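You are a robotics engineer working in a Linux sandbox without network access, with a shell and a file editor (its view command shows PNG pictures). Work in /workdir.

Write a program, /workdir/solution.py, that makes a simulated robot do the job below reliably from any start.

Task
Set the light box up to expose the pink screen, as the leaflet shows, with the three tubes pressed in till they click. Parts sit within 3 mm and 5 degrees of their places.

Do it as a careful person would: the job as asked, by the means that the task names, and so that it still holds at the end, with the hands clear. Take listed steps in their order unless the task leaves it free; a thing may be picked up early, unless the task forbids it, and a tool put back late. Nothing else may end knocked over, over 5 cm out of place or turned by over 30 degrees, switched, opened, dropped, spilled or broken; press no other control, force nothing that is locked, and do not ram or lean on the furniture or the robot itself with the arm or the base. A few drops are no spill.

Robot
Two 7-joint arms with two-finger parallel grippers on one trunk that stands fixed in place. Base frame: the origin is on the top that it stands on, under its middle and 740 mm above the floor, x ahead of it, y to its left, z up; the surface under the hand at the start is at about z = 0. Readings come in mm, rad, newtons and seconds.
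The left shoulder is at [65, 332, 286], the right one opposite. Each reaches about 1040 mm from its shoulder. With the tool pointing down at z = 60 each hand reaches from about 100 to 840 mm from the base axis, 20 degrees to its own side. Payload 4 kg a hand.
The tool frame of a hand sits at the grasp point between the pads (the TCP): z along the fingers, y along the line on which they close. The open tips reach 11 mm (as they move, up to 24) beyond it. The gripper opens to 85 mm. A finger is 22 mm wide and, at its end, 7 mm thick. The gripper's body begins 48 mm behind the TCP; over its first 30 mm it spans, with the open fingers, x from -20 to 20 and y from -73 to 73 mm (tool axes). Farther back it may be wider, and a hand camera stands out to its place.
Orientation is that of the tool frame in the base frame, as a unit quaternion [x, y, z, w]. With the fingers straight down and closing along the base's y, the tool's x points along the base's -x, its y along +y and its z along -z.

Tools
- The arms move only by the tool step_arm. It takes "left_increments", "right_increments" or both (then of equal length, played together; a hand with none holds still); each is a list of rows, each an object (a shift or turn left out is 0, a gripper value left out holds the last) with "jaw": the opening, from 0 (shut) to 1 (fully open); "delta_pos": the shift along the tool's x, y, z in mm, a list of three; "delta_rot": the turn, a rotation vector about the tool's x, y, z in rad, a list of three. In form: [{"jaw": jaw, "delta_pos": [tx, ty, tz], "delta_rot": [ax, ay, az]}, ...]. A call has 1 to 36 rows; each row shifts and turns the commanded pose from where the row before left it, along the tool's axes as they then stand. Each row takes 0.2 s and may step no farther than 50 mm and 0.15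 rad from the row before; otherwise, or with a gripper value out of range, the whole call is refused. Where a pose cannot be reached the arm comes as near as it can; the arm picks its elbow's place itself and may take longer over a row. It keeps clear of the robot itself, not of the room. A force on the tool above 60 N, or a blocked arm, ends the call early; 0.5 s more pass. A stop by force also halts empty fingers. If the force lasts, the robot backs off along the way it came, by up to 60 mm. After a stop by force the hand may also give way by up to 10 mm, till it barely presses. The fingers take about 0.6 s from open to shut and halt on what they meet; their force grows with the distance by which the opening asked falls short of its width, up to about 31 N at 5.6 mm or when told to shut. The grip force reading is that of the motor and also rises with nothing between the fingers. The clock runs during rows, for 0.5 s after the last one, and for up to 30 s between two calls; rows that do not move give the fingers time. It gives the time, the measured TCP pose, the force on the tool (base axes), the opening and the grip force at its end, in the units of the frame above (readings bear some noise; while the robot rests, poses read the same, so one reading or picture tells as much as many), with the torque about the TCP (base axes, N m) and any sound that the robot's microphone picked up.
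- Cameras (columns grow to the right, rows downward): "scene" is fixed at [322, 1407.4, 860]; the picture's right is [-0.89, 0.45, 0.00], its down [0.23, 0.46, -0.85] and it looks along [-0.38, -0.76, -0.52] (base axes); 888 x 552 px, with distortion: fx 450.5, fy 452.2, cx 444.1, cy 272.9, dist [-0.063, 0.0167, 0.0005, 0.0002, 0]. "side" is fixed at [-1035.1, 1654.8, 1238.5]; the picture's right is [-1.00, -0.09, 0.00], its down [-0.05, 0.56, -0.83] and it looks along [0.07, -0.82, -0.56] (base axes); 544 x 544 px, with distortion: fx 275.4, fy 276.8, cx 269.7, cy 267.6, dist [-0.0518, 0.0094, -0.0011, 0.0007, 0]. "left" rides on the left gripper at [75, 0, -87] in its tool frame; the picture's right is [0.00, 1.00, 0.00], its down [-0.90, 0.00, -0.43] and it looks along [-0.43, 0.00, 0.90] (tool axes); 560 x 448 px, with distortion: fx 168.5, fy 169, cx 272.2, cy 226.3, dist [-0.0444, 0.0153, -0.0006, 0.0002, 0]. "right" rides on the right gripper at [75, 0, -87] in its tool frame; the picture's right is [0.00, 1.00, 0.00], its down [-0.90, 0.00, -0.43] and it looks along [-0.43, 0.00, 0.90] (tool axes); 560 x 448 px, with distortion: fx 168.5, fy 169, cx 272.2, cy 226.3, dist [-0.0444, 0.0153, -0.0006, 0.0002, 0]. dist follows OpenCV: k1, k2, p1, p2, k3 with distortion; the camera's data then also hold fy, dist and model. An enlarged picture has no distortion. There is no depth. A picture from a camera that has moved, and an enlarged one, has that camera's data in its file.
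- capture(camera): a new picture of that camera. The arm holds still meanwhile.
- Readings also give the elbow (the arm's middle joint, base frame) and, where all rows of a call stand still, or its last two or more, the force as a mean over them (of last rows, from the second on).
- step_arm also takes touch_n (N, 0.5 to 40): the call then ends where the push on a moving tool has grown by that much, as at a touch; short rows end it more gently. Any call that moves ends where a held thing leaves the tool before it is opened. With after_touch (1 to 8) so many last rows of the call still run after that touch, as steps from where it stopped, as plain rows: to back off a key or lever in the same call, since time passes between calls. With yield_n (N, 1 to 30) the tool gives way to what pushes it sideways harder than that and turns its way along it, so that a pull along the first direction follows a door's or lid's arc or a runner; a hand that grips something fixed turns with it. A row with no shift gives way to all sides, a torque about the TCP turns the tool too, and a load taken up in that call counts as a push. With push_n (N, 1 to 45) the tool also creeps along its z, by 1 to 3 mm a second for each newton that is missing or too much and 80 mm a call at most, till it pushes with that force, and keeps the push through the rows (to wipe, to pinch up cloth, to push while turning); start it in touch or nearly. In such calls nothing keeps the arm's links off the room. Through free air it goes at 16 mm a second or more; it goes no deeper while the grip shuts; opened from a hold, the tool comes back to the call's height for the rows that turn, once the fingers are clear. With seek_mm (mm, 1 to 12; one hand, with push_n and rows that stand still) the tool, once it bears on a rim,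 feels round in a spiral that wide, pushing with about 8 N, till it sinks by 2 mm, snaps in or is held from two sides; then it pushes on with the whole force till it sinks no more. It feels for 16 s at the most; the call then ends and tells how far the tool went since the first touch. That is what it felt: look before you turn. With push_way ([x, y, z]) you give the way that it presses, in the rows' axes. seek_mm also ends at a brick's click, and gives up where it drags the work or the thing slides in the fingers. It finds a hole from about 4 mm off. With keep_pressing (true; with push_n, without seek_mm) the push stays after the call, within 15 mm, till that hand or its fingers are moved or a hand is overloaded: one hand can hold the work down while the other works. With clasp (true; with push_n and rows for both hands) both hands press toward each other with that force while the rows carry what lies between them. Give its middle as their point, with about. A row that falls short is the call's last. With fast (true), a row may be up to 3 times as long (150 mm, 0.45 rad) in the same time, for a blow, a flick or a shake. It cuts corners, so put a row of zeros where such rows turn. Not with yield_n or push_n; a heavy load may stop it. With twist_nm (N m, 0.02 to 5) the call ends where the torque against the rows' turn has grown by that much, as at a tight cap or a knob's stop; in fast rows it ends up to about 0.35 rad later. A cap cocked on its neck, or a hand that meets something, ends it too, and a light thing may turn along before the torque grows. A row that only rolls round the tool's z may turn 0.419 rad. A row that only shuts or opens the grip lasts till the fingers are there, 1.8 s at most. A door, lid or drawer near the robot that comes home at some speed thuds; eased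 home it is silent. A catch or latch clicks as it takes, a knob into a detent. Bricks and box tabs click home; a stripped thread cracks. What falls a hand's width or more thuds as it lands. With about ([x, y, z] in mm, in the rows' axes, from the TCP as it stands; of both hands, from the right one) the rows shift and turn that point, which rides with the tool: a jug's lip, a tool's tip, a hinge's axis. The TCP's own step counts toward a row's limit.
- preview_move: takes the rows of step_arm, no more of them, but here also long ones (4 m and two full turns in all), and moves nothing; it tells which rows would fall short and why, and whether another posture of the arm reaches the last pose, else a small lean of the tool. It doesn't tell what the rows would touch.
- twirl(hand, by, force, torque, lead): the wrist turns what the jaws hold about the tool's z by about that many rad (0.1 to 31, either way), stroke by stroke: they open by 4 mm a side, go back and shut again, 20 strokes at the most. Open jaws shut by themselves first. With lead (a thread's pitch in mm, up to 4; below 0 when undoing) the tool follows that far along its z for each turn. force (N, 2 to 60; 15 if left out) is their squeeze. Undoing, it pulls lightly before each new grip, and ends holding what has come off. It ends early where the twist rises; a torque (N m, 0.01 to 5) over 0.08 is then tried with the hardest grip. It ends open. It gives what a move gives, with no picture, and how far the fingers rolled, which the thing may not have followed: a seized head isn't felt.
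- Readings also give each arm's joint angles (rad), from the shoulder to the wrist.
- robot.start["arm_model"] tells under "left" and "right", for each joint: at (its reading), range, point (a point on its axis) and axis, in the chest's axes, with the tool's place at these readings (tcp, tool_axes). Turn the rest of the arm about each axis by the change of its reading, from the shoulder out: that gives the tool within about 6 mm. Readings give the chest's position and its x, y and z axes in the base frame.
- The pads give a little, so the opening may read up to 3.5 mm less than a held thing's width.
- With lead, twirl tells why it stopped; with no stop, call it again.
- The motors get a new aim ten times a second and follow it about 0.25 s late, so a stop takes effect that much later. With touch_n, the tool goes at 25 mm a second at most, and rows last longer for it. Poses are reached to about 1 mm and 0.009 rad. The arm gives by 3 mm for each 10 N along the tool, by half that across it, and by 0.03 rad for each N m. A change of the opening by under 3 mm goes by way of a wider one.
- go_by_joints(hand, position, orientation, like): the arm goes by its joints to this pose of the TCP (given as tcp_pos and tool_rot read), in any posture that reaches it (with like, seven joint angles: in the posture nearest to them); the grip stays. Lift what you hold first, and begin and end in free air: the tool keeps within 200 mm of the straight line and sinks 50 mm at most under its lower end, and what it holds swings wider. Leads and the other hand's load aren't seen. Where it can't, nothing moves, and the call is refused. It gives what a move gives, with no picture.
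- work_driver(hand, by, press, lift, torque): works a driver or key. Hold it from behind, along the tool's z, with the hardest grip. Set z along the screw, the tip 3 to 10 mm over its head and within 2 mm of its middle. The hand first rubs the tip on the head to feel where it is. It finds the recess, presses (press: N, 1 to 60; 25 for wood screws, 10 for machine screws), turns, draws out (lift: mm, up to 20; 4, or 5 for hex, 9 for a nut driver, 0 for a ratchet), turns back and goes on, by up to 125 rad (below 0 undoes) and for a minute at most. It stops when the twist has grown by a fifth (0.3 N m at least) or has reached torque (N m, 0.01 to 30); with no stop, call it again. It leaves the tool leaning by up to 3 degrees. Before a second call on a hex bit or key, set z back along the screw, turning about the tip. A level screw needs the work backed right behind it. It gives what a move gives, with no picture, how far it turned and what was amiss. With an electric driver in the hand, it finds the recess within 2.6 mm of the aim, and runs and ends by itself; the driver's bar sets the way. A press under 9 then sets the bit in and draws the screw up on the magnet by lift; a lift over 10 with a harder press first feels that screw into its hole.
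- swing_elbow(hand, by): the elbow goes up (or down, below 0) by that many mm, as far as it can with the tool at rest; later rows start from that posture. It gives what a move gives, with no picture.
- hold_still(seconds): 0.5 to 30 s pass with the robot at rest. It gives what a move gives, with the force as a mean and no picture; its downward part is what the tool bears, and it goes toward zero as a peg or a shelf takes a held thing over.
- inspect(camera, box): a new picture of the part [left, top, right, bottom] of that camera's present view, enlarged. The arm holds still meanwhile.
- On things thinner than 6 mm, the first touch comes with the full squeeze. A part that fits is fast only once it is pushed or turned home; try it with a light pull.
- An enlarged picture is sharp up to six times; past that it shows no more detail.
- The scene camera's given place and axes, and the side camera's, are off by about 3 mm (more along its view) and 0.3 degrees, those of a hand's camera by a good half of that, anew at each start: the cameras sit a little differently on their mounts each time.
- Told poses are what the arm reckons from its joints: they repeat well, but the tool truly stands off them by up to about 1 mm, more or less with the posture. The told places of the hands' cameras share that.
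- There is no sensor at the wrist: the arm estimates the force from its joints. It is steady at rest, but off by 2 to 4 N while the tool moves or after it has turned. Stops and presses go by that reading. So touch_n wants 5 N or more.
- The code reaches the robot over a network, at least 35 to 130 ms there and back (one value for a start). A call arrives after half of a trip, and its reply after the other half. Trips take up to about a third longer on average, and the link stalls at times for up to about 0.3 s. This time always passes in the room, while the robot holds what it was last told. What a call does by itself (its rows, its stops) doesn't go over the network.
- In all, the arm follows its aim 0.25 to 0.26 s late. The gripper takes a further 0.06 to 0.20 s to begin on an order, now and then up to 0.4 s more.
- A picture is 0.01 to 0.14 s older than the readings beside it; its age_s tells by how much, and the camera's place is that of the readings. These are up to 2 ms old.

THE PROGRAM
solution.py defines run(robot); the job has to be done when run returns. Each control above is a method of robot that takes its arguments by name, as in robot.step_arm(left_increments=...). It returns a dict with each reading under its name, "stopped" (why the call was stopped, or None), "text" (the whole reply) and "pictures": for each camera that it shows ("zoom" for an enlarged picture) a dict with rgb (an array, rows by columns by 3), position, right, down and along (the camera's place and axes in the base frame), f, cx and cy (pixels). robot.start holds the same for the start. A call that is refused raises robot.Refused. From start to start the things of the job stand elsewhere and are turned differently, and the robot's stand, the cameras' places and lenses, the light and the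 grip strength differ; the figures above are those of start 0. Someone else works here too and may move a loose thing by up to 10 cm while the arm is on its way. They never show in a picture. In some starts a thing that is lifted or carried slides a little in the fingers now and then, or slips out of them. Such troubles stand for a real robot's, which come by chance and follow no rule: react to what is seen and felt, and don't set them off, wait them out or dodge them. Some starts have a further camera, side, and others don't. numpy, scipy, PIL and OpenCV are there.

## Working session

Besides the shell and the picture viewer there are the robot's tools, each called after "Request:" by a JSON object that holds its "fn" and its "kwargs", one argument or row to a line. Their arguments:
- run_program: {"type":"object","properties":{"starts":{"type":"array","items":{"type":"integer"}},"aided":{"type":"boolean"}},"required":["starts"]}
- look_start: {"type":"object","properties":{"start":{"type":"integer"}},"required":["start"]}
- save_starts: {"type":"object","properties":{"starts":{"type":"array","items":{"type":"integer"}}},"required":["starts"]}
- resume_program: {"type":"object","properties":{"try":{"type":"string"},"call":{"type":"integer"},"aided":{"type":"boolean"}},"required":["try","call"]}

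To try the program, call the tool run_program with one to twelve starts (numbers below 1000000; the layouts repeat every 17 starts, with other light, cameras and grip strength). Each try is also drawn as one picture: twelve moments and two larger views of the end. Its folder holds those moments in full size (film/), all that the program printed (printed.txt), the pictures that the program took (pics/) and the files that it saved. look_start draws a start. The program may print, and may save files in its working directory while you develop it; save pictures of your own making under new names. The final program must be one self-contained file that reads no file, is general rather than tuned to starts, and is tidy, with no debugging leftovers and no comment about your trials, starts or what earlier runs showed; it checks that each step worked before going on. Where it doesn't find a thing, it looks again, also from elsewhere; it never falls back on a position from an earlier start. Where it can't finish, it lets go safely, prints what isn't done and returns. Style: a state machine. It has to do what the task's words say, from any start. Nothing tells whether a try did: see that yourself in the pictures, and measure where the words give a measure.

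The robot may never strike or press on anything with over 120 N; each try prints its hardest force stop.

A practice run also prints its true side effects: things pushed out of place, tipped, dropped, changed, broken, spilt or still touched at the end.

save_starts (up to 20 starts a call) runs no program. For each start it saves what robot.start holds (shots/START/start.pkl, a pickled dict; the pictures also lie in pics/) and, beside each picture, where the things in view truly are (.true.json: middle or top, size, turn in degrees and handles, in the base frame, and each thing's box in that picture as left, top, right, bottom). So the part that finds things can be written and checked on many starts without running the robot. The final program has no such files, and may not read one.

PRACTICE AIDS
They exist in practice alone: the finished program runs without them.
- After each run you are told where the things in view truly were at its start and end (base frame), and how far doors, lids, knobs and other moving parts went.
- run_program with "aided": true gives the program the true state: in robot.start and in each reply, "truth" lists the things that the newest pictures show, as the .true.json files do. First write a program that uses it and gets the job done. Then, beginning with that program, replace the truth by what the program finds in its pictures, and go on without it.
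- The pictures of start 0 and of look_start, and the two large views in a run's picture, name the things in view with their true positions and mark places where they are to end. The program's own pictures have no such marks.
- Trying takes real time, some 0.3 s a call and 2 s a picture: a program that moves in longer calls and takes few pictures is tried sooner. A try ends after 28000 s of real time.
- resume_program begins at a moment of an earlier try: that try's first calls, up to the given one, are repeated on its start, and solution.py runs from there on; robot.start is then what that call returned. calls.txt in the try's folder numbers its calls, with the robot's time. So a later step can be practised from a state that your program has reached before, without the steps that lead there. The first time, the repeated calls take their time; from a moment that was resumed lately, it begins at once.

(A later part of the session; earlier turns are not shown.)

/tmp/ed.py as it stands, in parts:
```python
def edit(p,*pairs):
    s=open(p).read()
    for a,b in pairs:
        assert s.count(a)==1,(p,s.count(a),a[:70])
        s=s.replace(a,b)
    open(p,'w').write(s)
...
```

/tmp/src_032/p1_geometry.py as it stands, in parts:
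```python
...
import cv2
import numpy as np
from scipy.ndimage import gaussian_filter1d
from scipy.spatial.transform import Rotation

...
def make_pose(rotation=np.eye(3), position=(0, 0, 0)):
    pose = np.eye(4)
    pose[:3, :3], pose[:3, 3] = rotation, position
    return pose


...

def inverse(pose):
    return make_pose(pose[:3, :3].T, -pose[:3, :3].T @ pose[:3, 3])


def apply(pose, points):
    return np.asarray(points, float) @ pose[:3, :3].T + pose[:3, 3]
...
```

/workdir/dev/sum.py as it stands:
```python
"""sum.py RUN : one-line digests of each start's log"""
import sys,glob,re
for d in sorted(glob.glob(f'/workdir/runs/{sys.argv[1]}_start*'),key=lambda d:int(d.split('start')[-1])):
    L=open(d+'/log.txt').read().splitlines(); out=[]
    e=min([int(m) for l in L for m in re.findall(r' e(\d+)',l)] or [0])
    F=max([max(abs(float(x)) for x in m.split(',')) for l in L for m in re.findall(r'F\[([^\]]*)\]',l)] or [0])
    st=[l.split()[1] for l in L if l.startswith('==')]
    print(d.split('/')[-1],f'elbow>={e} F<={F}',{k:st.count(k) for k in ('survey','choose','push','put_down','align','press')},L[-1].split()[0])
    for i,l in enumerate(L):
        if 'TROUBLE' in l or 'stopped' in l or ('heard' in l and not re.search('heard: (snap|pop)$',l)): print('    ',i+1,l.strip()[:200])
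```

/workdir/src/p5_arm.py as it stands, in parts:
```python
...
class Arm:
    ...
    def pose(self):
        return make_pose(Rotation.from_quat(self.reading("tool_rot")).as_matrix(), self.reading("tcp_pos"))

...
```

```bash
cd /workdir; python - <<'E'
import sys; sys.path.insert(0,'dev')
from ed import edit
edit('src/p1_geometry.py',
("""def inverse(pose):
    return make_pose(pose[:3, :3].T, -pose[:3, :3].T @ pose[:3, 3])


""",""),
("""import numpy as np
""","""import numpy as np
from numpy.linalg import inv as inverse
"""))
E
grep -n "inverse(" src/*.py | wc -l; dev/build.sh; cat /tmp/t5.py | head -30; time python /tmp/t5.py 2>&1 | tail -25
```

```text
28
1992 solution.py
import sys; sys.path.insert(0,'/workdir/dev')
from lib import *
np.set_printoptions(suppress=True)
def gd(g):
    p=g.pose; z=p[:3,2]; return f'at{(p[:3,3]+z*24).round().astype(int).tolist()} lean{np.degrees(np.arccos(-z[2])):.0f} o{g.opening-g.width:.0f}'
for s in range(17):
    W=world(s); box=[t for t in W if t.shape is BOX][0]; line=f'{s:2d} '
    G={TUBE:[box.pose@shift(0,44,30)],GLASS:[box.pose@shift(z=52)],SCREEN:[box.pose@shift(z=57)],PAD:[box.pose@shift(z=58)],RING:[box.pose@shift(38,0,86)]}
    for sh in G:
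        for t in [t for t in W if t.shape is sh]:
            t0=time.time(); o=[x for x in W if x is not t]
            goals=[(0,p) for g in G[sh] for p in alike_poses(sh,g)]
            pl=plan_move(t,goals,o)
            if pl is None or pl.cost>1.6:
                line+=f'\n     {sh.name}{t.position[:2].round()} '+(f'{pl.hand[0]} c{pl.cost:.1f} {gd(pl.grip)}' if pl else 'NONE')+f' {time.time()-t0:.1f}s'
                if pl is None:
                    p2=plan_move(t,[(0,shift(300,y,300 if 0 else 100)@turn(Z,a)) for y in(-100,100) for a in np.arange(0,6.2,.8)],o); line+=' any: '+(f'{p2.hand[0]} c{p2.cost:.1f} {gd(p2.grip)}' if p2 else 'NONE')
            else: line+=f'{pl.hand[0]}{pl.cost:.1f} '
            if sh is not TUBE and sh is not RING: t.pose=G[sh][0]
    print(line,flush=True)
     ring[  48. -188.] l c2.8 at[0, 0, 4] lean0 o16 0.5s
11 
     tube[158. 315.] l c10.4 at[-15, 0, 4] lean38 o16 0.6sr0.7 r1.2 l0.4 r0.4 l0.5 
     ring[ 140. -420.] r c4.6 at[-1, 4, 10] lean30 o16 0.3sl1.5 
12 
     tube[144. 256.] r c4.9 at[23, 0, -3] lean12 o16 0.3s
     tube[196. 334.] r c4.1 at[1, 0, -3] lean12 o16 0.1sr0.6 l0.4 r0.4 l0.7 
     ring[ 212. -262.] l c2.0 at[0, 0, 4] lean0 o16 0.2sr0.4 
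13 r1.1 
     tube[321. 101.] NONE 5.6s any: r c11.7 at[64, 0, 0] lean12 o16l1.5 l0.4 r0.4 l1.1 r0.9 
     ring[ 156. -308.] r c5.5 at[-2, 4, 10] lean30 o16 0.4s
14 
     tube[166. 247.] r c3.3 at[-11, 0, -3] lean12 o16 0.6s
     tube[175. 415.] l c4.3 at[-12, 0, -1] lean24 o16 0.8s
     tube[321. 343.] r c2.1 at[-1, 0, -3] lean12 o16 0.9sl0.4 r0.4 l0.7 
     ring[ 113. -226.] r c4.8 at[4, -1, 10] lean30 o16 0.5sr1.5 
15 
     tube[170. 526.] l c2.1 at[11, 0, -3] lean12 o16 0.1sl1.0 
     tube[153. 330.] l c10.1 at[15, 0, 4] lean38 o16 0.7sl0.4 r0.4 r0.4 
     ring[ 122. -175.] l c1.7 at[0, 0, 4] lean0 o16 0.2sr0.7 
16 
     tube[220. 336.] r c2.8 at[0, 0, -5] lean0 o16 0.4s
     tube[146. 199.] r c2.2 at[0, 0, -5] lean0 o16 0.4s
     tube[174. 344.] l c11.1 at[-15, 0, 4] lean38 o7 1.1sl0.4 r0.4 r0.4 
     ring[ 204. -270.] l c5.7 at[3, -3, 10] lean30 o16 0.6sr1.3 
real	1m56.102s
user	1m53.922s
sys	0m0.263s
```

Request:
{"fn": "run_program", "kwargs": {
  "starts": [196,214,232,250,268,286,304,322]
}}

```text
start 196: the program ran to its end; ended at 559 s after 380 calls; force stops 0; side effects: none; picture: runs/034_start196/film.png
truly, at the start (base frame, mm): framed film glass middle [460.0, 535.0, 17.0], turned -164.0 degrees; coated screen middle [443.0, -100.0, 21.0], turned -89.0 degrees; pressure pad middle [238.0, -67.0, 43.0], turned 11.0 degrees; ring weight middle [89.0, -84.0, 14.0], turned 174.0 degrees; ring weight middle [297.0, -216.0, 23.0], turned 60.0 degrees; lamp tube middle [248.0, 414.0, 17.0], turned -90.0 degrees; lamp tube middle [190.0, 203.0, 8.0], turned 163.0 degrees; lamp tube middle [142.0, 483.0, 8.0], turned 38.0 degrees; tube board middle [362.0, 455.0, 12.0], turned -90.0 degrees; light box middle [361.0, 165.0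, 33.0], turned -90.0 degrees; pad board middle [368.0, -101.0, 5.0], turned -89.0 degrees; light box leaflet middle [648.0, 170.0, 133.0], turned -90.0 degrees; blue t-shirt middle [380.0, 782.0, 36.0], its own corners (two of the hem, then the upper outer ends) [[301.0, 783.0, 2.0], [373.0, 793.0, 2.0], [427.0, 690.0, 1.0], [325.0, 865.0, 1.0]], the middle of its top edge [462.0, 769.0, 5.0], 19% lying open
truly, at the end (base frame, mm): framed film glass middle [361.0, 166.0, 60.0], turned -90.0 degrees; coated screen middle [360.0, 167.0, 69.0], turned 90.0 degrees; pressure pad middle [361.0, 166.0, 92.0], turned -90.0 degrees; ring weight middle [361.0, 128.0, 100.0], turned 114.0 degrees; ring weight middle [360.0, 204.0, 100.0], turned -22.0 degrees; lamp tube middle [405.0, 165.0, 30.0], turned -90.0 degrees; lamp tube middle [317.0, 165.0, 30.0], turned -90.0 degrees; white tray middle [98.0, -530.0, 18.0], turned -90.0 degrees; folded green shorts middle [367.0, -520.0, 24.0], turned -89.0 degrees; folded green shorts middle [359.0, -523.0, 8.0], turned -91.0 degrees; tube board middle [362.0, 455.0, 12.0], turned -90.0 degrees
the tube is in place
the tube is in place
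the tube is in place
the film glass is in place
the screen is in place
the pad is in place
the ring is in place
the ring is in place
the light box is set up

start 214: the program ran to its end; ended at 666 s after 412 calls; force stops 0; side effects: none; picture: runs/034_start214/film.png
truly, at the start (base frame, mm): framed film glass middle [499.0, 480.0, 17.0], turned -179.0 degrees; coated screen middle [442.0, -161.0, 21.0], turned -95.0 degrees; pressure pad middle [238.0, -86.0, 43.0], turned 19.0 degrees; ring weight middle [182.0, 72.0, 14.0], turned -72.0 degrees; ring weight middle [48.0, -188.0, 14.0], turned 57.0 degrees; lamp tube middle [376.0, 308.0, 8.0], turned 179.0 degrees; lamp tube middle [269.0, 455.0, 23.0], turned -90.0 degrees; lamp tube middle [181.0, 463.0, 13.0], turned -58.0 degrees; light box middle [361.0, 165.0, 33.0], turned -90.0 degrees; blue t-shirt middle [380.0, 782.0, 36.0], its own corners (two of the hem, then the upper outer ends) [[301.0, 782.0, 2.0], [373.0, 793.0, 2.0], [428.0, 690.0, 1.0], [326.0, 865.0, 1.0]], the middle of its top edge [463.0, 769.0, 5.0], 19% lying open; tube board middle [362.0, 455.0, 12.0], turned -90.0 degrees; pad board middle [367.0, -154.0, 5.0], turned -95.0 degrees; light box leaflet middle [648.0, 170.0, 133.0], turned -90.0 degrees; yellow towel middle [618.0, -211.0, 26.0], its own corners [[628.0, -223.0, 3.0], [631.0, -322.0, 28.0], [616.0, -295.0, 52.0], [680.0, -98.0, 10.0]], 21% lying open
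truly, at the end (base frame, mm): framed film glass middle [360.0, 166.0, 60.0], turned -90.0 degrees; coated screen middle [360.0, 166.0, 69.0], turned 90.0 degrees; pressure pad middle [360.0, 166.0, 92.0], turned -90.0 degrees; ring weight middle [360.0, 128.0, 100.0], turned -157.0 degrees; ring weight middle [361.0, 204.0, 100.0], turned -32.0 degrees; lamp tube middle [317.0, 165.0, 30.0], turned -90.0 degrees; lamp tube middle [361.0, 165.0, 30.0], turned 90.0 degrees; lamp tube middle [405.0, 165.0, 30.0], turned 90.0 degrees; white tray middle [98.0, -530.0, 18.0], turned -90.0 degrees; folded green shorts middle [367.0, -520.0, 24.0], turned -89.0 degrees; folded green shorts middle [359.0, -523.0, 8.0], turned -91.0 degrees; tube board middle [362.0, 455.0, 12.0], turned -90.0 degrees
the tube is in place
the tube is in place
the tube is in place
the film glass is in place
the screen is in place
the pad is in place
the ring is in place
the ring is in place
the light box is set up

start 232: the program ran to its end; ended at 659 s after 425 calls; force stops 0; side effects: none; picture: runs/034_start232/film.png
truly, at the start (base frame, mm): framed film glass middle [429.0, 312.0, 17.0], turned -89.0 degrees; coated screen middle [406.0, -340.0, 21.0], turned -80.0 degrees; pressure pad middle [177.0, -64.0, 34.0], turned -110.0 degrees; ring weight middle [140.0, -420.0, 14.0], turned 27.0 degrees; ring weight middle [254.0, -301.0, 23.0], turned -170.0 degrees; lamp tube middle [158.0, 315.0, 8.0], turned 89.0 degrees; lamp tube middle [180.0, 76.0, 8.0], turned -148.0 degrees; lamp tube middle [298.0, 252.0, 23.0], turned -93.0 degrees; light box middle [361.0, -35.0, 33.0], turned -90.0 degrees; light box leaflet middle [631.0, -13.0, 133.0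], turned -89.0 degrees; tube board middle [349.0, 249.0, 12.0], turned -93.0 degrees; pad board middle [332.0, -353.0, 5.0], turned -80.0 degrees; yellow towel middle [618.0, -411.0, 26.0], its own corners [[628.0, -423.0, 3.0], [631.0, -522.0, 28.0], [616.0, -495.0, 52.0], [680.0, -298.0, 10.0]], 21% lying open
truly, at the end (base frame, mm): framed film glass middle [361.0, -35.0, 60.0], turned -90.0 degrees; coated screen middle [361.0, -35.0, 69.0], turned 90.0 degrees; pressure pad middle [361.0, -35.0, 92.0], turned 90.0 degrees; ring weight middle [361.0, 2.0, 100.0], turned 27.0 degrees; ring weight middle [360.0, -74.0, 100.0], turned -170.0 degrees; lamp tube middle [361.0, -35.0, 31.0], turned -90.0 degrees; lamp tube middle [405.0, -35.0, 30.0], turned 90.0 degrees; folded blue t-shirt middle [130.0, 695.0, 31.0], turned -89.0 degrees; folded blue t-shirt middle [140.0, 699.0, 10.0], turned -91.0 degrees; white tray middle [98.0, -730.0, 18.0], turned -90.0 degrees; blue t-shirt middle [380.0, 582.0, 36.0], its own corners (two of the hem, then the upper outer ends) [[301.0, 582.0, 2.0], [373.0, 593.0, 2.0], [428.0, 490.0, 1.0], [326.0, 665.0, 1.0]], the middle of its top edge [463.0, 569.0, 5.0], 19% lying open
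the tube is in place
the tube is in place
the tube is in place
the film glass is in place
grip: the fingers met something 11 mm before their place
the screen is in place
the pad is in place
the ring is in place
the ring is in place
the light box is set up

start 250: the program ran to its end; ended at 564 s after 405 calls; force stops 0; side effects: none; picture: runs/034_start250/film.png
truly, at the start (base frame, mm): framed film glass middle [425.0, 262.0, 17.0], turned -91.0 degrees; coated screen middle [426.0, -322.0, 21.0], turned -87.0 degrees; pressure pad middle [179.0, -114.0, 34.0], turned -110.0 degrees; ring weight middle [212.0, -262.0, 23.0], turned 74.0 degrees; ring weight middle [485.0, -146.0, 14.0], turned 166.0 degrees; lamp tube middle [143.0, 256.0, 13.0], turned 1.0 degrees; lamp tube middle [195.0, 334.0, 15.0], turned -172.0 degrees; lamp tube middle [158.0, 58.0, 8.0], turned 57.0 degrees; tube board middle [360.0, 263.0, 12.0], turned -91.0 degrees; light box middle [361.0, -35.0, 33.0], turned -90.0 degrees; light box leaflet middle [648.0, -22.0, 133.0], turned -92.0 degrees; pad board middle [351.0, -326.0, 5.0], turned -87.0 degrees
truly, at the end (base frame, mm): framed film glass middle [361.0, -34.0, 60.0], turned -90.0 degrees; coated screen middle [360.0, -34.0, 69.0], turned 90.0 degrees; pressure pad middle [361.0, -34.0, 92.0], turned -90.0 degrees; ring weight middle [361.0, -72.0, 100.0], turned 157.0 degrees; ring weight middle [360.0, 4.0, 100.0], turned -97.0 degrees; lamp tube middle [405.0, -35.0, 30.0], turned 90.0 degrees; lamp tube middle [361.0, -35.0, 30.0], turned 90.0 degrees; folded blue t-shirt middle [130.0, 695.0, 31.0], turned -89.0 degrees; folded blue t-shirt middle [140.0, 699.0, 10.0], turned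 -91.0 degrees; white tray middle [98.0, -730.0, 18.0], turned -90.0 degrees; blue t-shirt middle [380.0, 582.0, 36.0], its own corners (two of the hem, then the upper outer ends) [[301.0, 583.0, 2.0], [373.0, 593.0, 2.0], [427.0, 490.0, 1.0], [325.0, 665.0, 1.0]], the middle of its top edge [463.0, 569.0, 5.0], 19% lying open
the tube is in place
the tube is in place
the tube is in place
the film glass is in place
the screen is in place
the pad is in place
the ring is in place
the ring is in place
the light box is set up

start 268: the program ran to its end; ended at 608 s after 414 calls; force stops 0; side effects: none; picture: runs/034_start268/film.png
truly, at the start (base frame, mm): framed film glass middle [491.0, 319.0, 16.0], turned -86.0 degrees; coated screen middle [451.0, -323.0, 21.0], turned -92.0 degrees; pressure pad middle [302.0, -248.0, 43.0], turned 98.0 degrees; ring weight middle [233.0, -453.0, 20.0], turned -174.0 degrees; ring weight middle [156.0, -308.0, 14.0], turned 76.0 degrees; lamp tube middle [161.0, 171.0, 8.0], turned -67.0 degrees; lamp tube middle [321.0, 100.0, 8.0], turned -171.0 degrees; lamp tube middle [346.0, 333.0, 17.0], turned 103.0 degrees; tube board middle [362.0, 255.0, 12.0], turned -90.0 degrees; light box middle [361.0, -35.0, 33.0], turned -90.0 degrees; pad board middle [376.0, -321.0, 5.0], turned -92.0 degrees; light box leaflet middle [648.0, -30.0, 133.0], turned -90.0 degrees; yellow towel middle [618.0, -411.0, 26.0], its own corners [[628.0, -423.0, 3.0], [631.0, -521.0, 28.0], [616.0, -494.0, 52.0], [680.0, -298.0, 10.0]], 21% lying open
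truly, at the end (base frame, mm): framed film glass middle [360.0, -36.0, 60.0], turned -90.0 degrees; coated screen middle [360.0, -35.0, 69.0], turned 90.0 degrees; pressure pad middle [360.0, -35.0, 92.0], turned -90.0 degrees; ring weight middle [360.0, -74.0, 100.0], turned 96.0 degrees; ring weight middle [361.0, 2.0, 100.0], turned -14.0 degrees; lamp tube middle [361.0, -35.0, 30.0], turned -90.0 degrees; lamp tube middle [317.0, -35.0, 30.0], turned 90.0 degrees; lamp tube middle [405.0, -35.0, 30.0], turned -90.0 degrees; folded blue t-shirt middle [130.0, 695.0, 31.0], turned -89.0 degrees; folded blue t-shirt middle [140.0, 699.0, 10.0], turned -91.0 degrees; white tray middle [98.0, -730.0, 18.0], turned -90.0 degrees; blue t-shirt middle [380.0, 582.0, 36.0], its own corners (two of the hem, then the upper outer ends) [[301.0, 583.0, 2.0], [373.0, 593.0, 2.0], [427.0, 490.0, 1.0], [325.0, 665.0, 1.0]], the middle of its top edge [463.0, 569.0, 5.0], 19% lying open
the tube is in place
the tube is in place
the tube is in place
the film glass is in place
the screen is in place
the pad is in place
the ring is in place
the ring is in place
the light box is set up

start 286: the program ran to its end; ended at 552 s after 371 calls; force stops 0; side effects: none; picture: runs/034_start286/film.png
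truly, at the start (base frame, mm): framed film glass middle [436.0, 341.0, 17.0], turned -91.0 degrees; coated screen middle [432.0, -202.0, 21.0], turned -85.0 degrees; pressure pad middle [155.0, -79.0, 40.0], turned 179.0 degrees; ring weight middle [113.0, -226.0, 14.0], turned -101.0 degrees; ring weight middle [280.0, -338.0, 23.0], turned -46.0 degrees; lamp tube middle [165.0, 246.0, 13.0], turned 177.0 degrees; lamp tube middle [175.0, 414.0, 8.0], turned -94.0 degrees; lamp tube middle [321.0, 343.0, 23.0], turned -91.0 degrees; light box middle [361.0, 65.0, 33.0], turned -90.0 degrees; light box leaflet middle [651.0, 95.0, 133.0], turned -91.0 degrees; tube board middle [371.0, 342.0, 12.0], turned -91.0 degrees; pad board middle [357.0, -209.0, 5.0], turned -85.0 degrees; yellow towel middle [618.0, -311.0, 26.0], its own corners [[628.0, -323.0, 3.0], [631.0, -422.0, 28.0], [616.0, -395.0, 52.0], [680.0, -198.0, 10.0]], 21% lying open
truly, at the end (base frame, mm): framed film glass middle [361.0, 66.0, 60.0], turned -90.0 degrees; coated screen middle [361.0, 66.0, 69.0], turned 89.0 degrees; pressure pad middle [360.0, 66.0, 92.0], turned 89.0 degrees; ring weight middle [361.0, 103.0, 100.0], turned 172.0 degrees; ring weight middle [360.0, 28.0, 100.0], turned -99.0 degrees; lamp tube middle [405.0, 65.0, 30.0], turned -90.0 degrees; lamp tube middle [317.0, 65.0, 30.0], turned 90.0 degrees; lamp tube middle [361.0, 65.0, 30.0], turned 90.0 degrees; white tray middle [98.0, -630.0, 18.0], turned -90.0 degrees; folded blue t-shirt middle [130.0, 795.0, 31.0], turned -89.0 degrees; folded blue t-shirt middle [140.0, 799.0, 10.0], turned -91.0 degrees; folded green shorts middle [367.0, -620.0, 24.0], turned -89.0 degrees; folded green shorts middle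 [359.0, -623.0, 8.0], turned -91.0 degrees; blue t-shirt middle [380.0, 682.0, 36.0], its own corners (two of the hem, then the upper outer ends) [[301.0, 682.0, 2.0], [373.0, 693.0, 2.0], [428.0, 590.0, 1.0], [326.0, 765.0, 1.0]], the middle of its top edge [463.0, 669.0, 5.0], 19% lying open
the tube is in place
the tube is in place
the tube is in place
the film glass is in place
the screen is in place
the pad is in place
the ring is in place
the ring is in place
the light box is set up

start 304: the program ran to its end; ended at 566 s after 403 calls; force stops 0; side effects: none; picture: runs/034_start304/film.png
truly, at the start (base frame, mm): framed film glass middle [430.0, 455.0, 17.0], turned -93.0 degrees; coated screen middle [441.0, -112.0, 21.0], turned -88.0 degrees; pressure pad middle [179.0, 24.0, 40.0], turned -104.0 degrees; ring weight middle [122.0, -175.0, 14.0], turned 156.0 degrees; ring weight middle [326.0, -155.0, 23.0], turned -3.0 degrees; lamp tube middle [170.0, 526.0, 13.0], turned 46.0 degrees; lamp tube middle [309.0, 440.0, 21.0], turned -89.0 degrees; lamp tube middle [154.0, 330.0, 8.0], turned 76.0 degrees; light box middle [361.0, 165.0, 33.0], turned -90.0 degrees; pad board middle [366.0, -115.0, 5.0], turned -88.0 degrees; light box leaflet middle [651.0, 169.0, 133.0], turned -90.0 degrees; tube board middle [365.0, 459.0, 12.0], turned -93.0 degrees; blue t-shirt middle [380.0, 782.0, 36.0], its own corners (two of the hem, then the upper outer ends) [[301.0, 783.0, 2.0], [373.0, 793.0, 2.0], [427.0, 690.0, 1.0], [325.0, 865.0, 1.0]], the middle of its top edge [462.0, 769.0, 5.0], 19% lying open; yellow towel middle [618.0, -211.0, 26.0], its own corners [[628.0, -223.0, 3.0], [631.0, -321.0, 28.0], [616.0,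 -294.0, 52.0], [680.0, -98.0, 10.0]], 21% lying open
truly, at the end (base frame, mm): framed film glass middle [361.0, 166.0, 60.0], turned -90.0 degrees; coated screen middle [361.0, 167.0, 69.0], turned 90.0 degrees; pressure pad middle [361.0, 167.0, 92.0], turned 89.0 degrees; ring weight middle [361.0, 205.0, 100.0], turned 67.0 degrees; ring weight middle [361.0, 129.0, 100.0], turned -94.0 degrees; lamp tube middle [405.0, 165.0, 30.0], turned -90.0 degrees; lamp tube middle [361.0, 165.0, 30.0], turned 90.0 degrees; lamp tube middle [317.0, 165.0, 30.0], turned -90.0 degrees; white tray middle [98.0, -530.0, 18.0], turned -90.0 degrees; folded green shorts middle [367.0, -520.0, 24.0], turned -89.0 degrees; folded green shorts middle [359.0, -523.0, 8.0], turned -91.0 degrees; tube board middle [365.0, 459.0, 12.0], turned -93.0 degrees
the tube is in place
the tube is in place
seat: the tube stopped short of its seat
seat: the tube stopped short of its seat
the tube is in place
the film glass is in place
the screen is in place
the pad is in place
the ring is in place
the ring is in place
the light box is set up

start 322: the program ran to its end; ended at 569 s after 384 calls; force stops 0; side effects: none; picture: runs/034_start322/film.png
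truly, at the start (base frame, mm): framed film glass middle [402.0, 312.0, 17.0], turned -90.0 degrees; coated screen middle [435.0, -308.0, 21.0], turned 80.0 degrees; pressure pad middle [195.0, -87.0, 39.0], turned 88.0 degrees; ring weight middle [199.0, -269.0, 21.0], turned -108.0 degrees; ring weight middle [293.0, -393.0, 23.0], turned 137.0 degrees; lamp tube middle [220.0, 335.0, 23.0], turned -89.0 degrees; lamp tube middle [145.0, 198.0, 13.0], turned -154.0 degrees; lamp tube middle [174.0, 343.0, 8.0], turned 105.0 degrees; pad board middle [363.0, -275.0, 5.0], turned -88.0 degrees; light box middle [361.0, 15.0, 33.0], turned -90.0 degrees; light box leaflet middle [643.0, 7.0, 133.0], turned -91.0 degrees; tube board middle [356.0, 337.0, 12.0], turned -89.0 degrees; yellow towel middle [618.0, -361.0, 26.0], its own corners [[628.0, -373.0, 3.0], [631.0, -472.0, 28.0], [616.0, -445.0, 52.0], [680.0, -248.0, 10.0]], 21% lying open
truly, at the end (base frame, mm): framed film glass middle [361.0, 16.0, 60.0], turned -90.0 degrees; coated screen middle [360.0, 16.0, 69.0], turned -90.0 degrees; pressure pad middle [360.0, 17.0, 92.0], turned -90.0 degrees; ring weight middle [361.0, 55.0, 100.0], turned 41.0 degrees; ring weight middle [361.0, -21.0, 100.0], turned 107.0 degrees; lamp tube middle [405.0, 15.0, 30.0], turned -90.0 degrees; lamp tube middle [361.0, 15.0, 30.0], turned 90.0 degrees; lamp tube middle [317.0, 15.0, 30.0], turned 90.0 degrees; white tray middle [98.0, -680.0, 18.0], turned -90.0 degrees; folded blue t-shirt middle [130.0, 745.0, 31.0], turned -89.0 degrees; folded blue t-shirt middle [140.0, 749.0, 10.0], turned -91.0 degrees; blue t-shirt middle [380.0, 632.0, 36.0], its own corners (two of the hem, then the upper outer ends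) [[301.0, 632.0, 2.0], [373.0, 643.0, 2.0], [428.0, 540.0, 1.0], [326.0, 715.0, 1.0]], the middle of its top edge [463.0, 619.0, 5.0], 19% lying open; folded green shorts middle [367.0, -670.0, 24.0], turned -89.0 degrees
the tube is in place
the tube is in place
the tube is in place
the film glass is in place
the screen is in place
the pad is in place
the ring is in place
the ring is in place
the light box is set up
```

```bash
cd /workdir; cp -r src /tmp/src_034; grep -n -B22 -A32 "met something" runs/034_start232/log.txt | cut -c1-200
```

```text
220-== check film glass cpu 46
221-  312.0 l step 4 [433.7, 71.1, 104.4] F[-0.1, -0.3, 0.0] w46.4 G0 q3=-0.0 q7=0.0 e639 
222-  312.9 l step 2 [432.6, 72.4, 151.0] F[0.7, 0.4, 0.1] w46.4 G0 q3=-0.0 q7=0.0 e656 
223-  314.3 l step 2J [432.7, 72.1, 151.2] F[0.4, 0.2, 0.6] w85.0 G0 q3=-0.0 q7=0.0 e656 
224-   fit#70 measure_base v[50, 51] light box [360.  -35.1  -1.6] yaw -89.8 tilt 0.4 sc 0.77 d [ 0.5 -0.6 -0.3] [-0.2  0.1 -0. ]
225-   fit#71 check v[50, 51] film glass [360.8 -34.7  51.4] yaw -89.7 tilt 0.2 sc 0.80 d [0.7 0.4 0.8] [ 0.4 -0.4  0.2]
226-   misfit [0.8 0.7 0.4]
227-== choose film glass cpu 46
228-   plan screen [ 406.8 -340.5    8.6] yaw 100.1 tilt 0.3 sc 0.79 right cost 0.4 at [  0.  -61.5  12.8] lean 0 open 36  [360.8 -34.7  56.4]
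229-== approach screen cpu 47
230-  317.5 l step 4 [429.1, 73.6, 250.7] F[1.7, 1.5, -0.1] w85.0 G0 q3=-0.0 q7=-0.0 e679 
231-  323.2 l go_b 0 [79.8, 545.0, 339.8] F[2.2, 0.1, 0.8] w85.0 G0 q3=0.1 q7=1.5 e695 
232-  324.8 r step 2J [80.1, -545.1, 340.2] F[-0.9, 0.3, -0.7] w35.9 G0 q3=0.1 q7=1.5 e695 
233-  333.7 r go_b 0 [413.9, -338.8, 250.1] F[-0.4, 0.5, -2.1] w35.9 G0 q3=-0.0 q7=-1.4 e700 
234-  335.1 r step 4 [412.8, -338.7, 164.6] F[-2.0, 0.5, -1.5] w35.9 G0 q3=-0.0 q7=-1.4 e688 
235-   search#72 screen v52-52:  [ 406.4 -340.3    7.8] yaw 100.2 tilt 0.2 sc 0.84
236-  338.7 r step 6 [467.4, -329.9, 90.1] F[-0.6, -1.2, -1.8] w35.9 G0 q3=0.0 q7=-1.4 e647 
237-   search#73 screen v53-54:  [ 406.1 -340.2    8.9] yaw 100.2 tilt 0.2 sc 0.91
238-   search#74 screen v52-54:  [ 406.1 -340.3    8.8] yaw 100.2 tilt 0.2 sc 0.87
239-== grip screen cpu 49
240-  342.4 r step 1 [466.8, -329.5, 77.5] F[-1.0, 0.6, -2.5] w35.9 G0 q3=0.0 q7=-1.4 e642 
241-  345.0 r step 11 T6 [467.2, -329.5, 56.4] F[0.3, -1.5, 2.4] w35.9 G0 q3=0.0 q7=-1.4 e631 TOUCH
242:!! TROUBLE the fingers met something 11 mm before their place
243-== recover screen cpu 49
244-  347.4 r step 4 [466.9, -329.8, 80.6] F[-2.1, -1.7, 0.4] w35.9 G0 q3=0.0 q7=-1.4 e643 
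245-  348.4 r step 2 [467.1, -329.7, 126.6] F[0.4, -0.7, 0.8] w35.9 G0 q3=0.0 q7=-1.4 e662 
246-== survey screen cpu 49
247-  349.9 r step 5 [466.7, -329.2, 249.6] F[0.2, -0.1, -0.3] w35.9 G0 q3=0.0 q7=-1.4 e689 
248-  351.5 r step 2J [466.6, -329.1, 250.0] F[0.2, 0.3, -0.8] w85.0 G0 q3=0.0 q7=-1.4 e689 
249-  355.1 r go_b 0 [289.9, -79.6, 289.9] F[0.6, -1.5, 0.8] w85.0 G0 q3=-0.0 q7=-2.4 e704 
250-  358.8 r go_b 0 [289.6, -280.0, 289.6] F[1.4, -1.5, -0.5] w85.0 G0 q3=-0.0 q7=-1.8 e702 
251-  362.9 r go_b 0 [289.8, -480.0, 290.1] F[-0.6, -0.3, 0.3] w85.0 G0 q3=0.1 q7=-1.0 e706 
252-  368.1 r go_b 0 [200.0, -190.2, 290.2] F[-0.3, -0.5, 0.0] w85.0 G0 q3=-0.0 q7=-0.8 e694 
253-  376.5 r go_b 0 [79.8, -545.3, 339.8] F[-0.3, -1.8, -0.1] w85.0 G0 q3=0.1 q7=1.5 e696 
254-  388.3 l go_b 0 [290.5, 79.6, 290.2] F[2.5, -1.4, -0.3] w85.0 G0 q3=-0.1 q7=-2.4 e704 
255-  391.9 l go_b 0 [290.2, 280.3, 289.4] F[0.4, -1.7, 0.5] w85.0 G0 q3=0.0 q7=-1.8 e702 
256-  396.1 l go_b 0 [290.0, 480.2, 290.2] F[0.5, -0.9, -0.4] w85.0 G0 q3=0.0 q7=-1.0 e706 
257-  401.3 l go_b 0 [199.8, 190.4, 290.0] F[2.0, 0.1, -1.1] w85.0 G0 q3=-0.0 q7=-0.8 e694 
258-   search#75 film glass v55-62:  [360.7 -34.7  51.5] yaw -89.8 tilt 0.2 sc 0.42
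259-   search#76 leaflet v55-62:  [633.4  -9.2   0. ] yaw -88.3 tilt 0.0 sc 0.48
260-   search#77 screen v55-62:  [ 386.  -362.1    7.8] yaw 100.2 tilt 0.2 sc 0.84
261-   search#78 screen v55-62:  [ 385.9 -362.1    7.8] yaw 100.2 tilt 0.1 sc 0.84
262-   search#79 pad v55-62:  [176.9 -63.8   0.9] yaw 69.7 tilt 1.2 sc 0.62
263-   search#80 ring v55-62:  [ 254.  -301.5    8. ] yaw -0.0 tilt 1.0 sc 0.77 |  [ 140.6 -420.4   -0.6] yaw -0.0 tilt 0.3 sc 0.69
264-   search#81 tube board v55-62:  [347.8 250.2  -0.1] yaw -93.3 tilt 0.0 sc 0.57 |  [ 333.2 -357.6   -0.2] yaw -79.9 tilt 0.0 sc 0.42
265-   search#82 pad board v55-62:  [ 332.4 -353.4   -0.2] yaw -79.9 tilt 0.0 sc 0.59 |  [348.1 255.6  -0.2] yaw -93.3 tilt 0.0 sc 0.41
266-   BELIEF [([386.0, -362.0, 20.0], 100, 0, 0.84)]
267-== choose screen cpu 71
268-   plan screen [ 385.9 -362.1    7.8] yaw 100.2 tilt 0.1 sc 0.84 right cost 0.4 at [  0.  -61.5  12.8] lean 0 open 36  [360.7 -34.7  56.5]
269-== approach screen cpu 72
270-  432.1 l go_b 0 [80.0, 544.5, 340.1] F[0.4, 1.2, 1.6] w85.0 G0 q3=0.1 q7=1.5 e696 
271-  433.4 r step 2J [80.0, -545.3, 339.8] F[0.5, -0.4, 0.7] w36.3 G0 q3=0.1 q7=1.5 e696 
272-  442.1 r go_b 0 [391.8, -359.7, 249.6] F[-1.2, -0.8, 0.7] w36.3 G0 q3=-0.0 q7=-1.3 e703 
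273-  443.5 r step 4 [392.5, -361.4, 164.9] F[0.1, -0.6, -0.2] w36.3 G0 q3=-0.0 q7=-1.3 e693 
274-   search#83 screen v63-63:  [ 385.9 -362.     8.4] yaw 100.3 tilt 0.3 sc 0.87
```

```bash
cd /workdir; python dev/sum.py 034 | cut -c1-200 | head -60; awk '/== choose tube/{n++} n==2' runs/034_start304/log.txt | cut -c1-190 | head -90
```

```text
034_start196 elbow>=411 F<=11.2 {'survey': 1, 'choose': 9, 'push': 0, 'put_down': 0, 'align': 8, 'press': 3} 559.1
034_start214 elbow>=421 F<=11.9 {'survey': 1, 'choose': 11, 'push': 2, 'put_down': 0, 'align': 8, 'press': 3} 666.1
034_start232 elbow>=439 F<=13.8 {'survey': 2, 'choose': 10, 'push': 0, 'put_down': 0, 'align': 8, 'press': 2} 658.7
     242 !! TROUBLE the fingers met something 11 mm before their place
034_start250 elbow>=439 F<=13.7 {'survey': 1, 'choose': 10, 'push': 0, 'put_down': 0, 'align': 8, 'press': 3} 563.5
034_start268 elbow>=561 F<=14.5 {'survey': 1, 'choose': 10, 'push': 0, 'put_down': 1, 'align': 8, 'press': 2} 608.4
034_start286 elbow>=528 F<=13.3 {'survey': 1, 'choose': 9, 'push': 0, 'put_down': 0, 'align': 8, 'press': 2} 551.9
034_start304 elbow>=532 F<=12.9 {'survey': 1, 'choose': 9, 'push': 0, 'put_down': 0, 'align': 10, 'press': 2} 566.0
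034_start322 elbow>=447 F<=11.8 {'survey': 1, 'choose': 10, 'push': 0, 'put_down': 0, 'align': 8, 'press': 2} 568.7
== choose tube cpu 31
   plan tube [152.2 331.4   7.8] yaw 76.2 tilt 0.4 sc 0.59 left cost 9.7 at [15.1 -0.   4. ] lean 38 open 31  [316.6 165.5  29.1]
== approach tube cpu 31
  204.5 l step 2J [405.5, 135.4, 121.4] F[-0.6, 1.5, -0.6] w31.1 G0 q3=-0.6 q7=0.5 e636 
  206.3 l step 6 [406.1, 112.5, 250.6] F[0.2, 1.6, -1.3] w31.1 G0 q3=-0.6 q7=0.6 e667 
  210.2 l go_b 0 [252.6, 510.9, 250.1] F[2.0, 1.7, -0.8] w31.1 G0 q3=0.0 q7=-0.3 e670 
  212.2 l step 7 [230.1, 418.4, 126.3] F[-0.8, 1.8, 1.8] w31.1 G0 q3=-0.0 q7=-0.2 e652 
   search#39 tube v28-28:  [151.6 329.    7.5] yaw 76.2 tilt -0.2 sc 0.64
  215.9 l step 6 [165.4, 387.0, 66.0] F[2.5, 1.5, 1.1] w31.1 G0 q3=0.0 q7=-0.0 e623 
   search#40 tube v29-30:  [152.9 326.9   7.6] yaw 76.5 tilt -0.2 sc 0.59
   search#41 tube v28-30:  [154.4 333.3   8.7] yaw 76.3 tilt 0.2 sc 0.57
== grip tube cpu 34
  220.3 l step 1 [166.1, 381.1, 57.4] F[-1.5, 1.9, 0.4] w31.1 G0 q3=-0.0 q7=-0.0 e616 
  223.1 l step 11 T6 [162.4, 362.6, 31.9] F[0.8, 0.5, 2.2] w31.1 G0 q3=-0.0 q7=0.0 e589 
  224.5 l step 2J [162.4, 362.6, 31.7] F[1.5, 0.8, 2.4] w15.1 G44 q3=-0.0 q7=0.0 e589 
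  226.1 l step 5 [161.5, 361.4, 61.9] F[1.5, 0.9, -2.4] w15.1 G44 q3=-0.0 q7=-0.0 e621 
== carry tube cpu 34
   fit#42 held v[31] tube [153.8 331.7  38. ] yaw 76.0 tilt 1.5 sc 0.54 d [-0.4  0.3 -0.8] [ 0.  -1.4 -0.3]
   fit#43 held v[31] tube [153.4 329.6  37.3] yaw 76.0 tilt 1.3 sc 0.57 d [-2.6  0.3 -1.6] [ 0.  -1.2 -0.3]
  235.2 l step 33 [316.7, 133.8, 94.1] F[0.1, -0.2, -0.8] w15.1 G44 q3=-0.6 q7=0.0 e563 
== align tube cpu 35
   fit#44 held v[32] tube [316.7 166.   72.1] yaw -90.0 tilt 0.4 sc 0.50 d [-0.6 -0.1  0.6] [-0.  -0.3 -0.1]
   fit#45 held v[32] tube [316.7 168.2  71.1] yaw -90.1 tilt -0.2 sc 0.51 d [-2.8 -0.2 -0.4] [-0.   0.3 -0.1]
   fit#46 measure_base v[32] light box [361.  165.9  -1.1] yaw -90.0 tilt 0.3 sc 0.55 d [-0.5  0.7  0.3] [ 0.4  0.1 -0.1]
  237.2 l step 1 [316.7, 133.5, 77.2] F[-0.5, -0.3, 0.5] w15.1 G44 q3=-0.6 q7=-0.0 e552 
   fit#47 held v[33, 34] tube [317.  166.7  54.2] yaw -90.0 tilt -0.3 sc 0.49 d [-1. -0. -1.] [-0.   0.4  0. ]
   fit#48 held v[33, 34] tube [317.  168.4  53.6] yaw -90.0 tilt -0.5 sc 0.51 d [-2.8 -0.1 -1.6] [-0.   0.6  0. ]
   fit#49 measure_base v[33, 34] light box [360.3 166.1  -1.3] yaw -90.1 tilt 0.5 sc 0.66 d [-0.2 -0.6 -0.2] [ 0.6 -0.1 -0.1]
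  239.5 l step 1 [315.7, 133.2, 77.8] F[1.6, -1.5, -0.3] w15.1 G44 q3=-0.6 q7=-0.0 e555 
== seat tube cpu 35
  242.2 l step 11 T14 [316.4, 131.7, 56.2] F[-1.3, -2.6, 0.1] w15.1 G44 q3=-0.6 q7=-0.1 e541 TOUCH
   fit#50 held v[35] tube [316.9 164.9  32.9] yaw -90.1 tilt -2.2 sc 0.53 d [-0.2  0.2  0.3] [ 0.   2.6 -0.2]
   fit#51 held v[35] tube [316.9 166.5  32.5] yaw -90.1 tilt -2.5 sc 0.54 d [-1.8  0.1 -0.1] [-0.   2.9 -0.2]
  245.3 l step 6 [317.0, 133.1, 88.1] F[-1.3, 0.8, -2.8] w15.1 G44 q3=-0.6 q7=-0.0 e562 
   misfit [1.6 4.5 2.5]
== align tube cpu 35
   fit#52 held v[36] tube [317.1 166.1  64.3] yaw -90.3 tilt -2.5 sc 0.22 d [ 0.3 -0.2 -0.2] [-0.   0.1 -0.2]
   fit#53 held v[36] tube [317.4 172.2  67.3] yaw -90.0 tilt -2.2 sc 0.45 d [-6.   0.1  2.6] [ 0.  -0.1  0. ]
   fit#54 measure_base v[36] light box [360.6 166.   -1.5] yaw -90.1 tilt 0.5 sc 0.66 d [ 0.1  0.3 -0.2] [ 0.  0. -0.]
  247.5 l step 1 [315.8, 129.2, 76.0] F[0.3, 1.0, 0.8] w15.1 G44 q3=-0.6 q7=-0.0 e562 
  248.3 l step 1 [316.1, 129.0, 76.8] F[0.1, 0.6, 0.5] w15.1 G44 q3=-0.6 q7=-0.0 e562 
  249.1 l step 1 [316.1, 129.0, 76.7] F[0.2, 0.7, 0.3] w15.1 G44 q3=-0.6 q7=-0.0 e562 
  249.9 l step 1 [315.8, 127.9, 76.6] F[-0.5, 0.4, -0.6] w15.1 G44 q3=-0.6 q7=-0.0 e562 
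   fit#55 held v[37, 38] tube [316.4 166.7  53.8] yaw -90.2 tilt 0.5 sc 0.47 d [-0.6  0.1 -0.6] [ 0.  -0.2 -0.1]
   fit#56 held v[37, 38] tube [316.4 167.6  53.4] yaw -90.2 tilt 0.4 sc 0.48 d [-1.5  0.  -1. ] [ 0.  -0.1 -0.1]
   fit#57 measure_base v[37, 38] light box [360.1 166.2  -1.6] yaw -90.1 tilt 0.5 sc 0.59 d [-0.1 -0.5 -0.1] [0.  0.1 0. ]
  252.1 l step 1 [315.9, 127.8, 76.5] F[-0.2, 0.4, -0.4] w15.1 G44 q3=-0.6 q7=-0.0 e560 
== seat tube cpu 35
  254.4 l step 11 T14 [315.5, 130.5, 62.3] F[-1.2, 4.5, -1.6] w15.1 G44 q3=-0.6 q7=-0.1 e550 TOUCH
   fit#58 held v[39] tube [316.1 168.9  37.9] yaw -90.5 tilt 1.2 sc 0.40 d [ 0.8 -0.2 -2.3] [-0.  -1.9 -0.1]
   fit#59 held v[39] tube [316.2 165.7  35.8] yaw -90.5 tilt 3.9 sc 0.48 d [ 4.  -0.  -4.3] [ 0.  -4.6 -0.1]
  257.3 l step 5 [315.4, 127.7, 90.5] F[-1.1, -0.5, -1.4] w15.1 G44 q3=-0.6 q7=-0.0 e569 
   misfit [0.8 7.8 3.8]
== align tube cpu 35
   fit#60 held v[40] tube [315.8 162.9  64. ] yaw -90.5 tilt 3.9 sc 0.56 d [-0.2 -0.3  0.5] [-0.   0.5  0.1]
   fit#61 held v[40] tube [315.6 164.8  63.2] yaw -90.6 tilt 3.5 sc 0.57 d [-2.1 -0.5 -0.2] [-0.1  0.9 -0.1]
   fit#62 measure_base v[40] light box [360.8 166.1  -1.5] yaw -90.1 tilt 0.7 sc 0.52 d [0.1 0.7 0.1] [ 0.2 -0.  -0. ]
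  259.4 l step 1 [315.5, 125.8, 77.4] F[-0.6, -0.5, 0.5] w15.1 G44 q3=-0.6 q7=-0.0 e550 
  260.2 l step 1 [316.2, 129.6, 78.5] F[-1.1, -2.5, -1.3] w15.1 G44 q3=-0.6 q7=-0.0 e551 
   fit#63 held v[41, 42] tube [316.4 166.4  54.2] yaw -90.0 tilt 0.6 sc 0.57 d [-0.2 -0.1 -0.3] [-0.  -0.2  0.2]
   fit#64 held v[41, 42] tube [316.3 167.   54. ] yaw -90.0 tilt 0.5 sc 0.57 d [-0.8 -0.2 -0.5] [-0.  -0.1  0.1]
   fit#65 measure_base v[41, 42] light box [360.2 166.5  -1.5] yaw -90.2 tilt 0.7 sc 0.62 d [-0.5 -0.7 -0. ] [ 0.  0. -0.]
  262.4 l step 1 [315.1, 130.1, 78.3] F[0.0, -0.8, -0.7] w15.1 G44 q3=-0.6 q7=-0.0 e549 
== seat tube cpu 36
  265.2 l step 11 T14 [315.9, 129.8, 52.3] F[-2.8, 2.5, 12.6] w15.1 G44 q3=-0.5 q7=-0.1 e532  heard: snap
   fit#66 held v[43] tube [316.2 167.   28. ] yaw -89.9 tilt 0.1 sc 0.41 d [ 0.1 -0.2 -0.5] [-0.  -0.3  0.1]
   fit#67 held v[43] tube [316.1 167.5  29.2] yaw -89.8 tilt 1.4 sc 0.59 d [-0.4 -0.3  0.7] [-0.  -1.6  0.2]
   misfit [0.8 1.3 1.2]
== release tube cpu 36
  267.3 l step 1 [315.9, 129.8, 52.3] F[-1.5, 2.0, 3.0] w15.1 G43 q3=-0.5 q7=-0.1 e532 
  268.1 l step 1 [315.9, 129.8, 52.3] F[-0.7, 2.5, 0.6] w15.1 G44 q3=-0.5 q7=-0.1 e532 
  269.3 l step 2J [315.9, 129.4, 52.1] F[-0.9, 1.2, 0.0] w24.1 G0 q3=-0.5 q7=-0.1 e532 
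== check tube cpu 36
  270.7 l step 4 [315.8, 113.3, 70.3] F[-0.6, 3.6, 0.2] w24.1 G0 q3=-0.5 q7=-0.0 e539 
  271.7 l step 2 [315.1, 83.0, 104.9] F[-0.5, 0.5, -0.6] w24.1 G0 q3=-0.6 q7=0.0 e548 
  273.1 l step 2J [315.0, 83.3, 104.6] F[-0.3, -0.1, -0.2] w84.8 G0 q3=-0.6 q7=0.0 e548 
   fit#68 measure_base v[44, 45] light box [360.6 165.9  -1.7] yaw -90.0 tilt 0.2 sc 0.62 d [ 0.6  0.4 -0.1] [-0.6 -0.   0.2]
   fit#69 check v[44, 45] tube [316.7 166.6  27.9] yaw -89.7 tilt -0.5 sc 0.58 d [ 0.9  0.6 -1.3] [0.  1.9 0.1]
   misfit [0.9 0.1 0.8]
```

```bash
cd /workdir; cat > /tmp/ax.py <<'E'
import glob,re,numpy as np
rows=[]
for f in sorted(glob.glob('runs/0[23][0-9]_start*/log.txt')):
    if int(f[5:8])<25: continue
    L=open(f).read().splitlines(); state=None; held=[]; 
    for i,l in enumerate(L):
        if l.startswith('== '):
            state=l.split()[1]
            if state=='carry': held=[]
        m=re.match(r'\s+fit#\d+ (\w+) v\[.*?\] tube \[(.*?)\].* sc (\S+) d \[(.*?)\]',l)
        if not m: continue
        p=np.array(m[2].split(),float); d=np.array(m[4].split(),float)
        if m[1]=='held': held.append((state,p,float(m[3]),d))
        if m[1]=='check' and held:
            al=[k for k in range(0,len(held),2) if held[k][0]=='align']
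            if not al: continue
            k=al[-1]; st,sl=held[k],held[k+1]
            rows.append((f[5:-8],sl[3][0]-st[3][0],sl[2]-st[2],d[0]))
a=np.array([r[1:] for r in rows]); print(len(a),'slid-steady axial rms',a[:,0].std().round(2),'check axial rms',a[:,2].std().round(2),'corr',np.corrcoef(a[:,0],a[:,2])[0,1].round(2))
for r in rows:
    if abs(r[1])>0.7 or abs(r[3])>2: print(r[0],np.round(r[1:],2))
E
python /tmp/ax.py; grep -n "def lamp_tube" -A16 src/p2_shapes.py; grep -n "def light_box" -A34 src/p2_shapes.py
```

```text
122 slid-steady axial rms 0.96 check axial rms 0.62 corr -0.06
025_start21 [-7.2   0.04  0.1 ]
026_start26 [ 1.5   0.01 -0.5 ]
028_start25 [-0.9   0.03  0.1 ]
029_start13 [ 1.1  -0.01  0.5 ]
032_start106 [ 1.9  -0.06 -2.  ]
032_start106 [-4.9  -0.04  0.3 ]
032_start124 [ 1.2  -0.01  0.7 ]
032_start142 [ 1.1  -0.01 -0.2 ]
032_start52 [-1.3   0.01 -0.4 ]
032_start70 [-1.    0.01  0.7 ]
033_start106 [ 0.9  -0.03  0.5 ]
034_start196 [ 1.5  -0.06 -0.4 ]
034_start232 [ 1.1   0.01 -0.4 ]
034_start250 [2.3  0.02 0.3 ]
034_start268 [ 1.1  0.  -0. ]
034_start286 [-2.8  -0.01 -0.6 ]
034_start322 [0.9  0.02 0.2 ]
162:def lamp_tube():
163-    shape = Shape("tube", 0, HALF_TURN)
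164-    shape.rod((0, 0, 0), X, 7.5, 108)
165-    for side in (1, -1):
166-        shape.rod((side * 62.7, 0, 0), X, 8, 17.6)
167-        shape.circle((side * 53.8, 0, 0), X, 7.9, 16)
168-        shape.circle((side * 71.6, 0, 0), X, 7.9, 16)
169-    for y, z in ((0, 8), (4, 7), (-4, 7)):
170-        shape.spot("purple", [(x, y, z) for x in range(-48, 49, 8)])
171-    shape.spot("purple", mirrored([(x, 15, 0) for x in (10, 25, 40)]), wanted=False)
172-    shape.spot("purple", mirrored([(x, 1, 8) for x in (64, 68)]), wanted=False)
173-    return shape
174-
175-
176-def film_glass():
177-    shape = Shape("film glass", 16, HALF_TURN)
178-    shape.frame((120, 85), (96, 73), (0, 16))
145:def light_box():
146-    shape = pins("light box")
147-    shape.frame((120, 85), (96.6, 73.6), (0, RIM - 0.4))
148-    shape.rectangle((120, 85), RIM - 0.4)
149-    shape.rectangle((96.8, 73.8), RIM - 0.4)
150-    shape.rectangle((120, 85), 0.5, dark_inside=1)
151-    for side, row in itertools.product((1, -1), CLIP_ROWS):
152-        shape.block((side * 73, side * 85), (row - 11, row + 11), (0, 43))
153-        for jaw in (1, -1):
154-            shape.block((side * 57, side * 69), (row + jaw * 9, row + jaw * 14), (0, 39))
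155-    rim = mirrored([(108, y, RIM) for y in (10, 25, 60, 75)] + [(x, 79, RIM) for x in (15, 45, 75)])
156-    shape.spot("grey", rim)
157-    shape.spot("light", rim, wanted=False)
158-    shape.spot("grey", mirrored([(x, 22, RIM - 10) for x in (10, 30, 50)]))
159-    return shape
160-
161-
162-def lamp_tube():
163-    shape = Shape("tube", 0, HALF_TURN)
164-    shape.rod((0, 0, 0), X, 7.5, 108)
165-    for side in (1, -1):
166-        shape.rod((side * 62.7, 0, 0), X, 8, 17.6)
167-        shape.circle((side * 53.8, 0, 0), X, 7.9, 16)
168-        shape.circle((side * 71.6, 0, 0), X, 7.9, 16)
169-    for y, z in ((0, 8), (4, 7), (-4, 7)):
170-        shape.spot("purple", [(x, y, z) for x in range(-48, 49, 8)])
171-    shape.spot("purple", mirrored([(x, 15, 0) for x in (10, 25, 40)]), wanted=False)
172-    shape.spot("purple", mirrored([(x, 1, 8) for x in (64, 68)]), wanted=False)
173-    return shape
174-
175-
176-def film_glass():
177-    shape = Shape("film glass", 16, HALF_TURN)
178-    shape.frame((120, 85), (96, 73), (0, 16))
179-    shape.block((-96, 96), (-73, 73), (0, PANE_TOP), clear=True)
```

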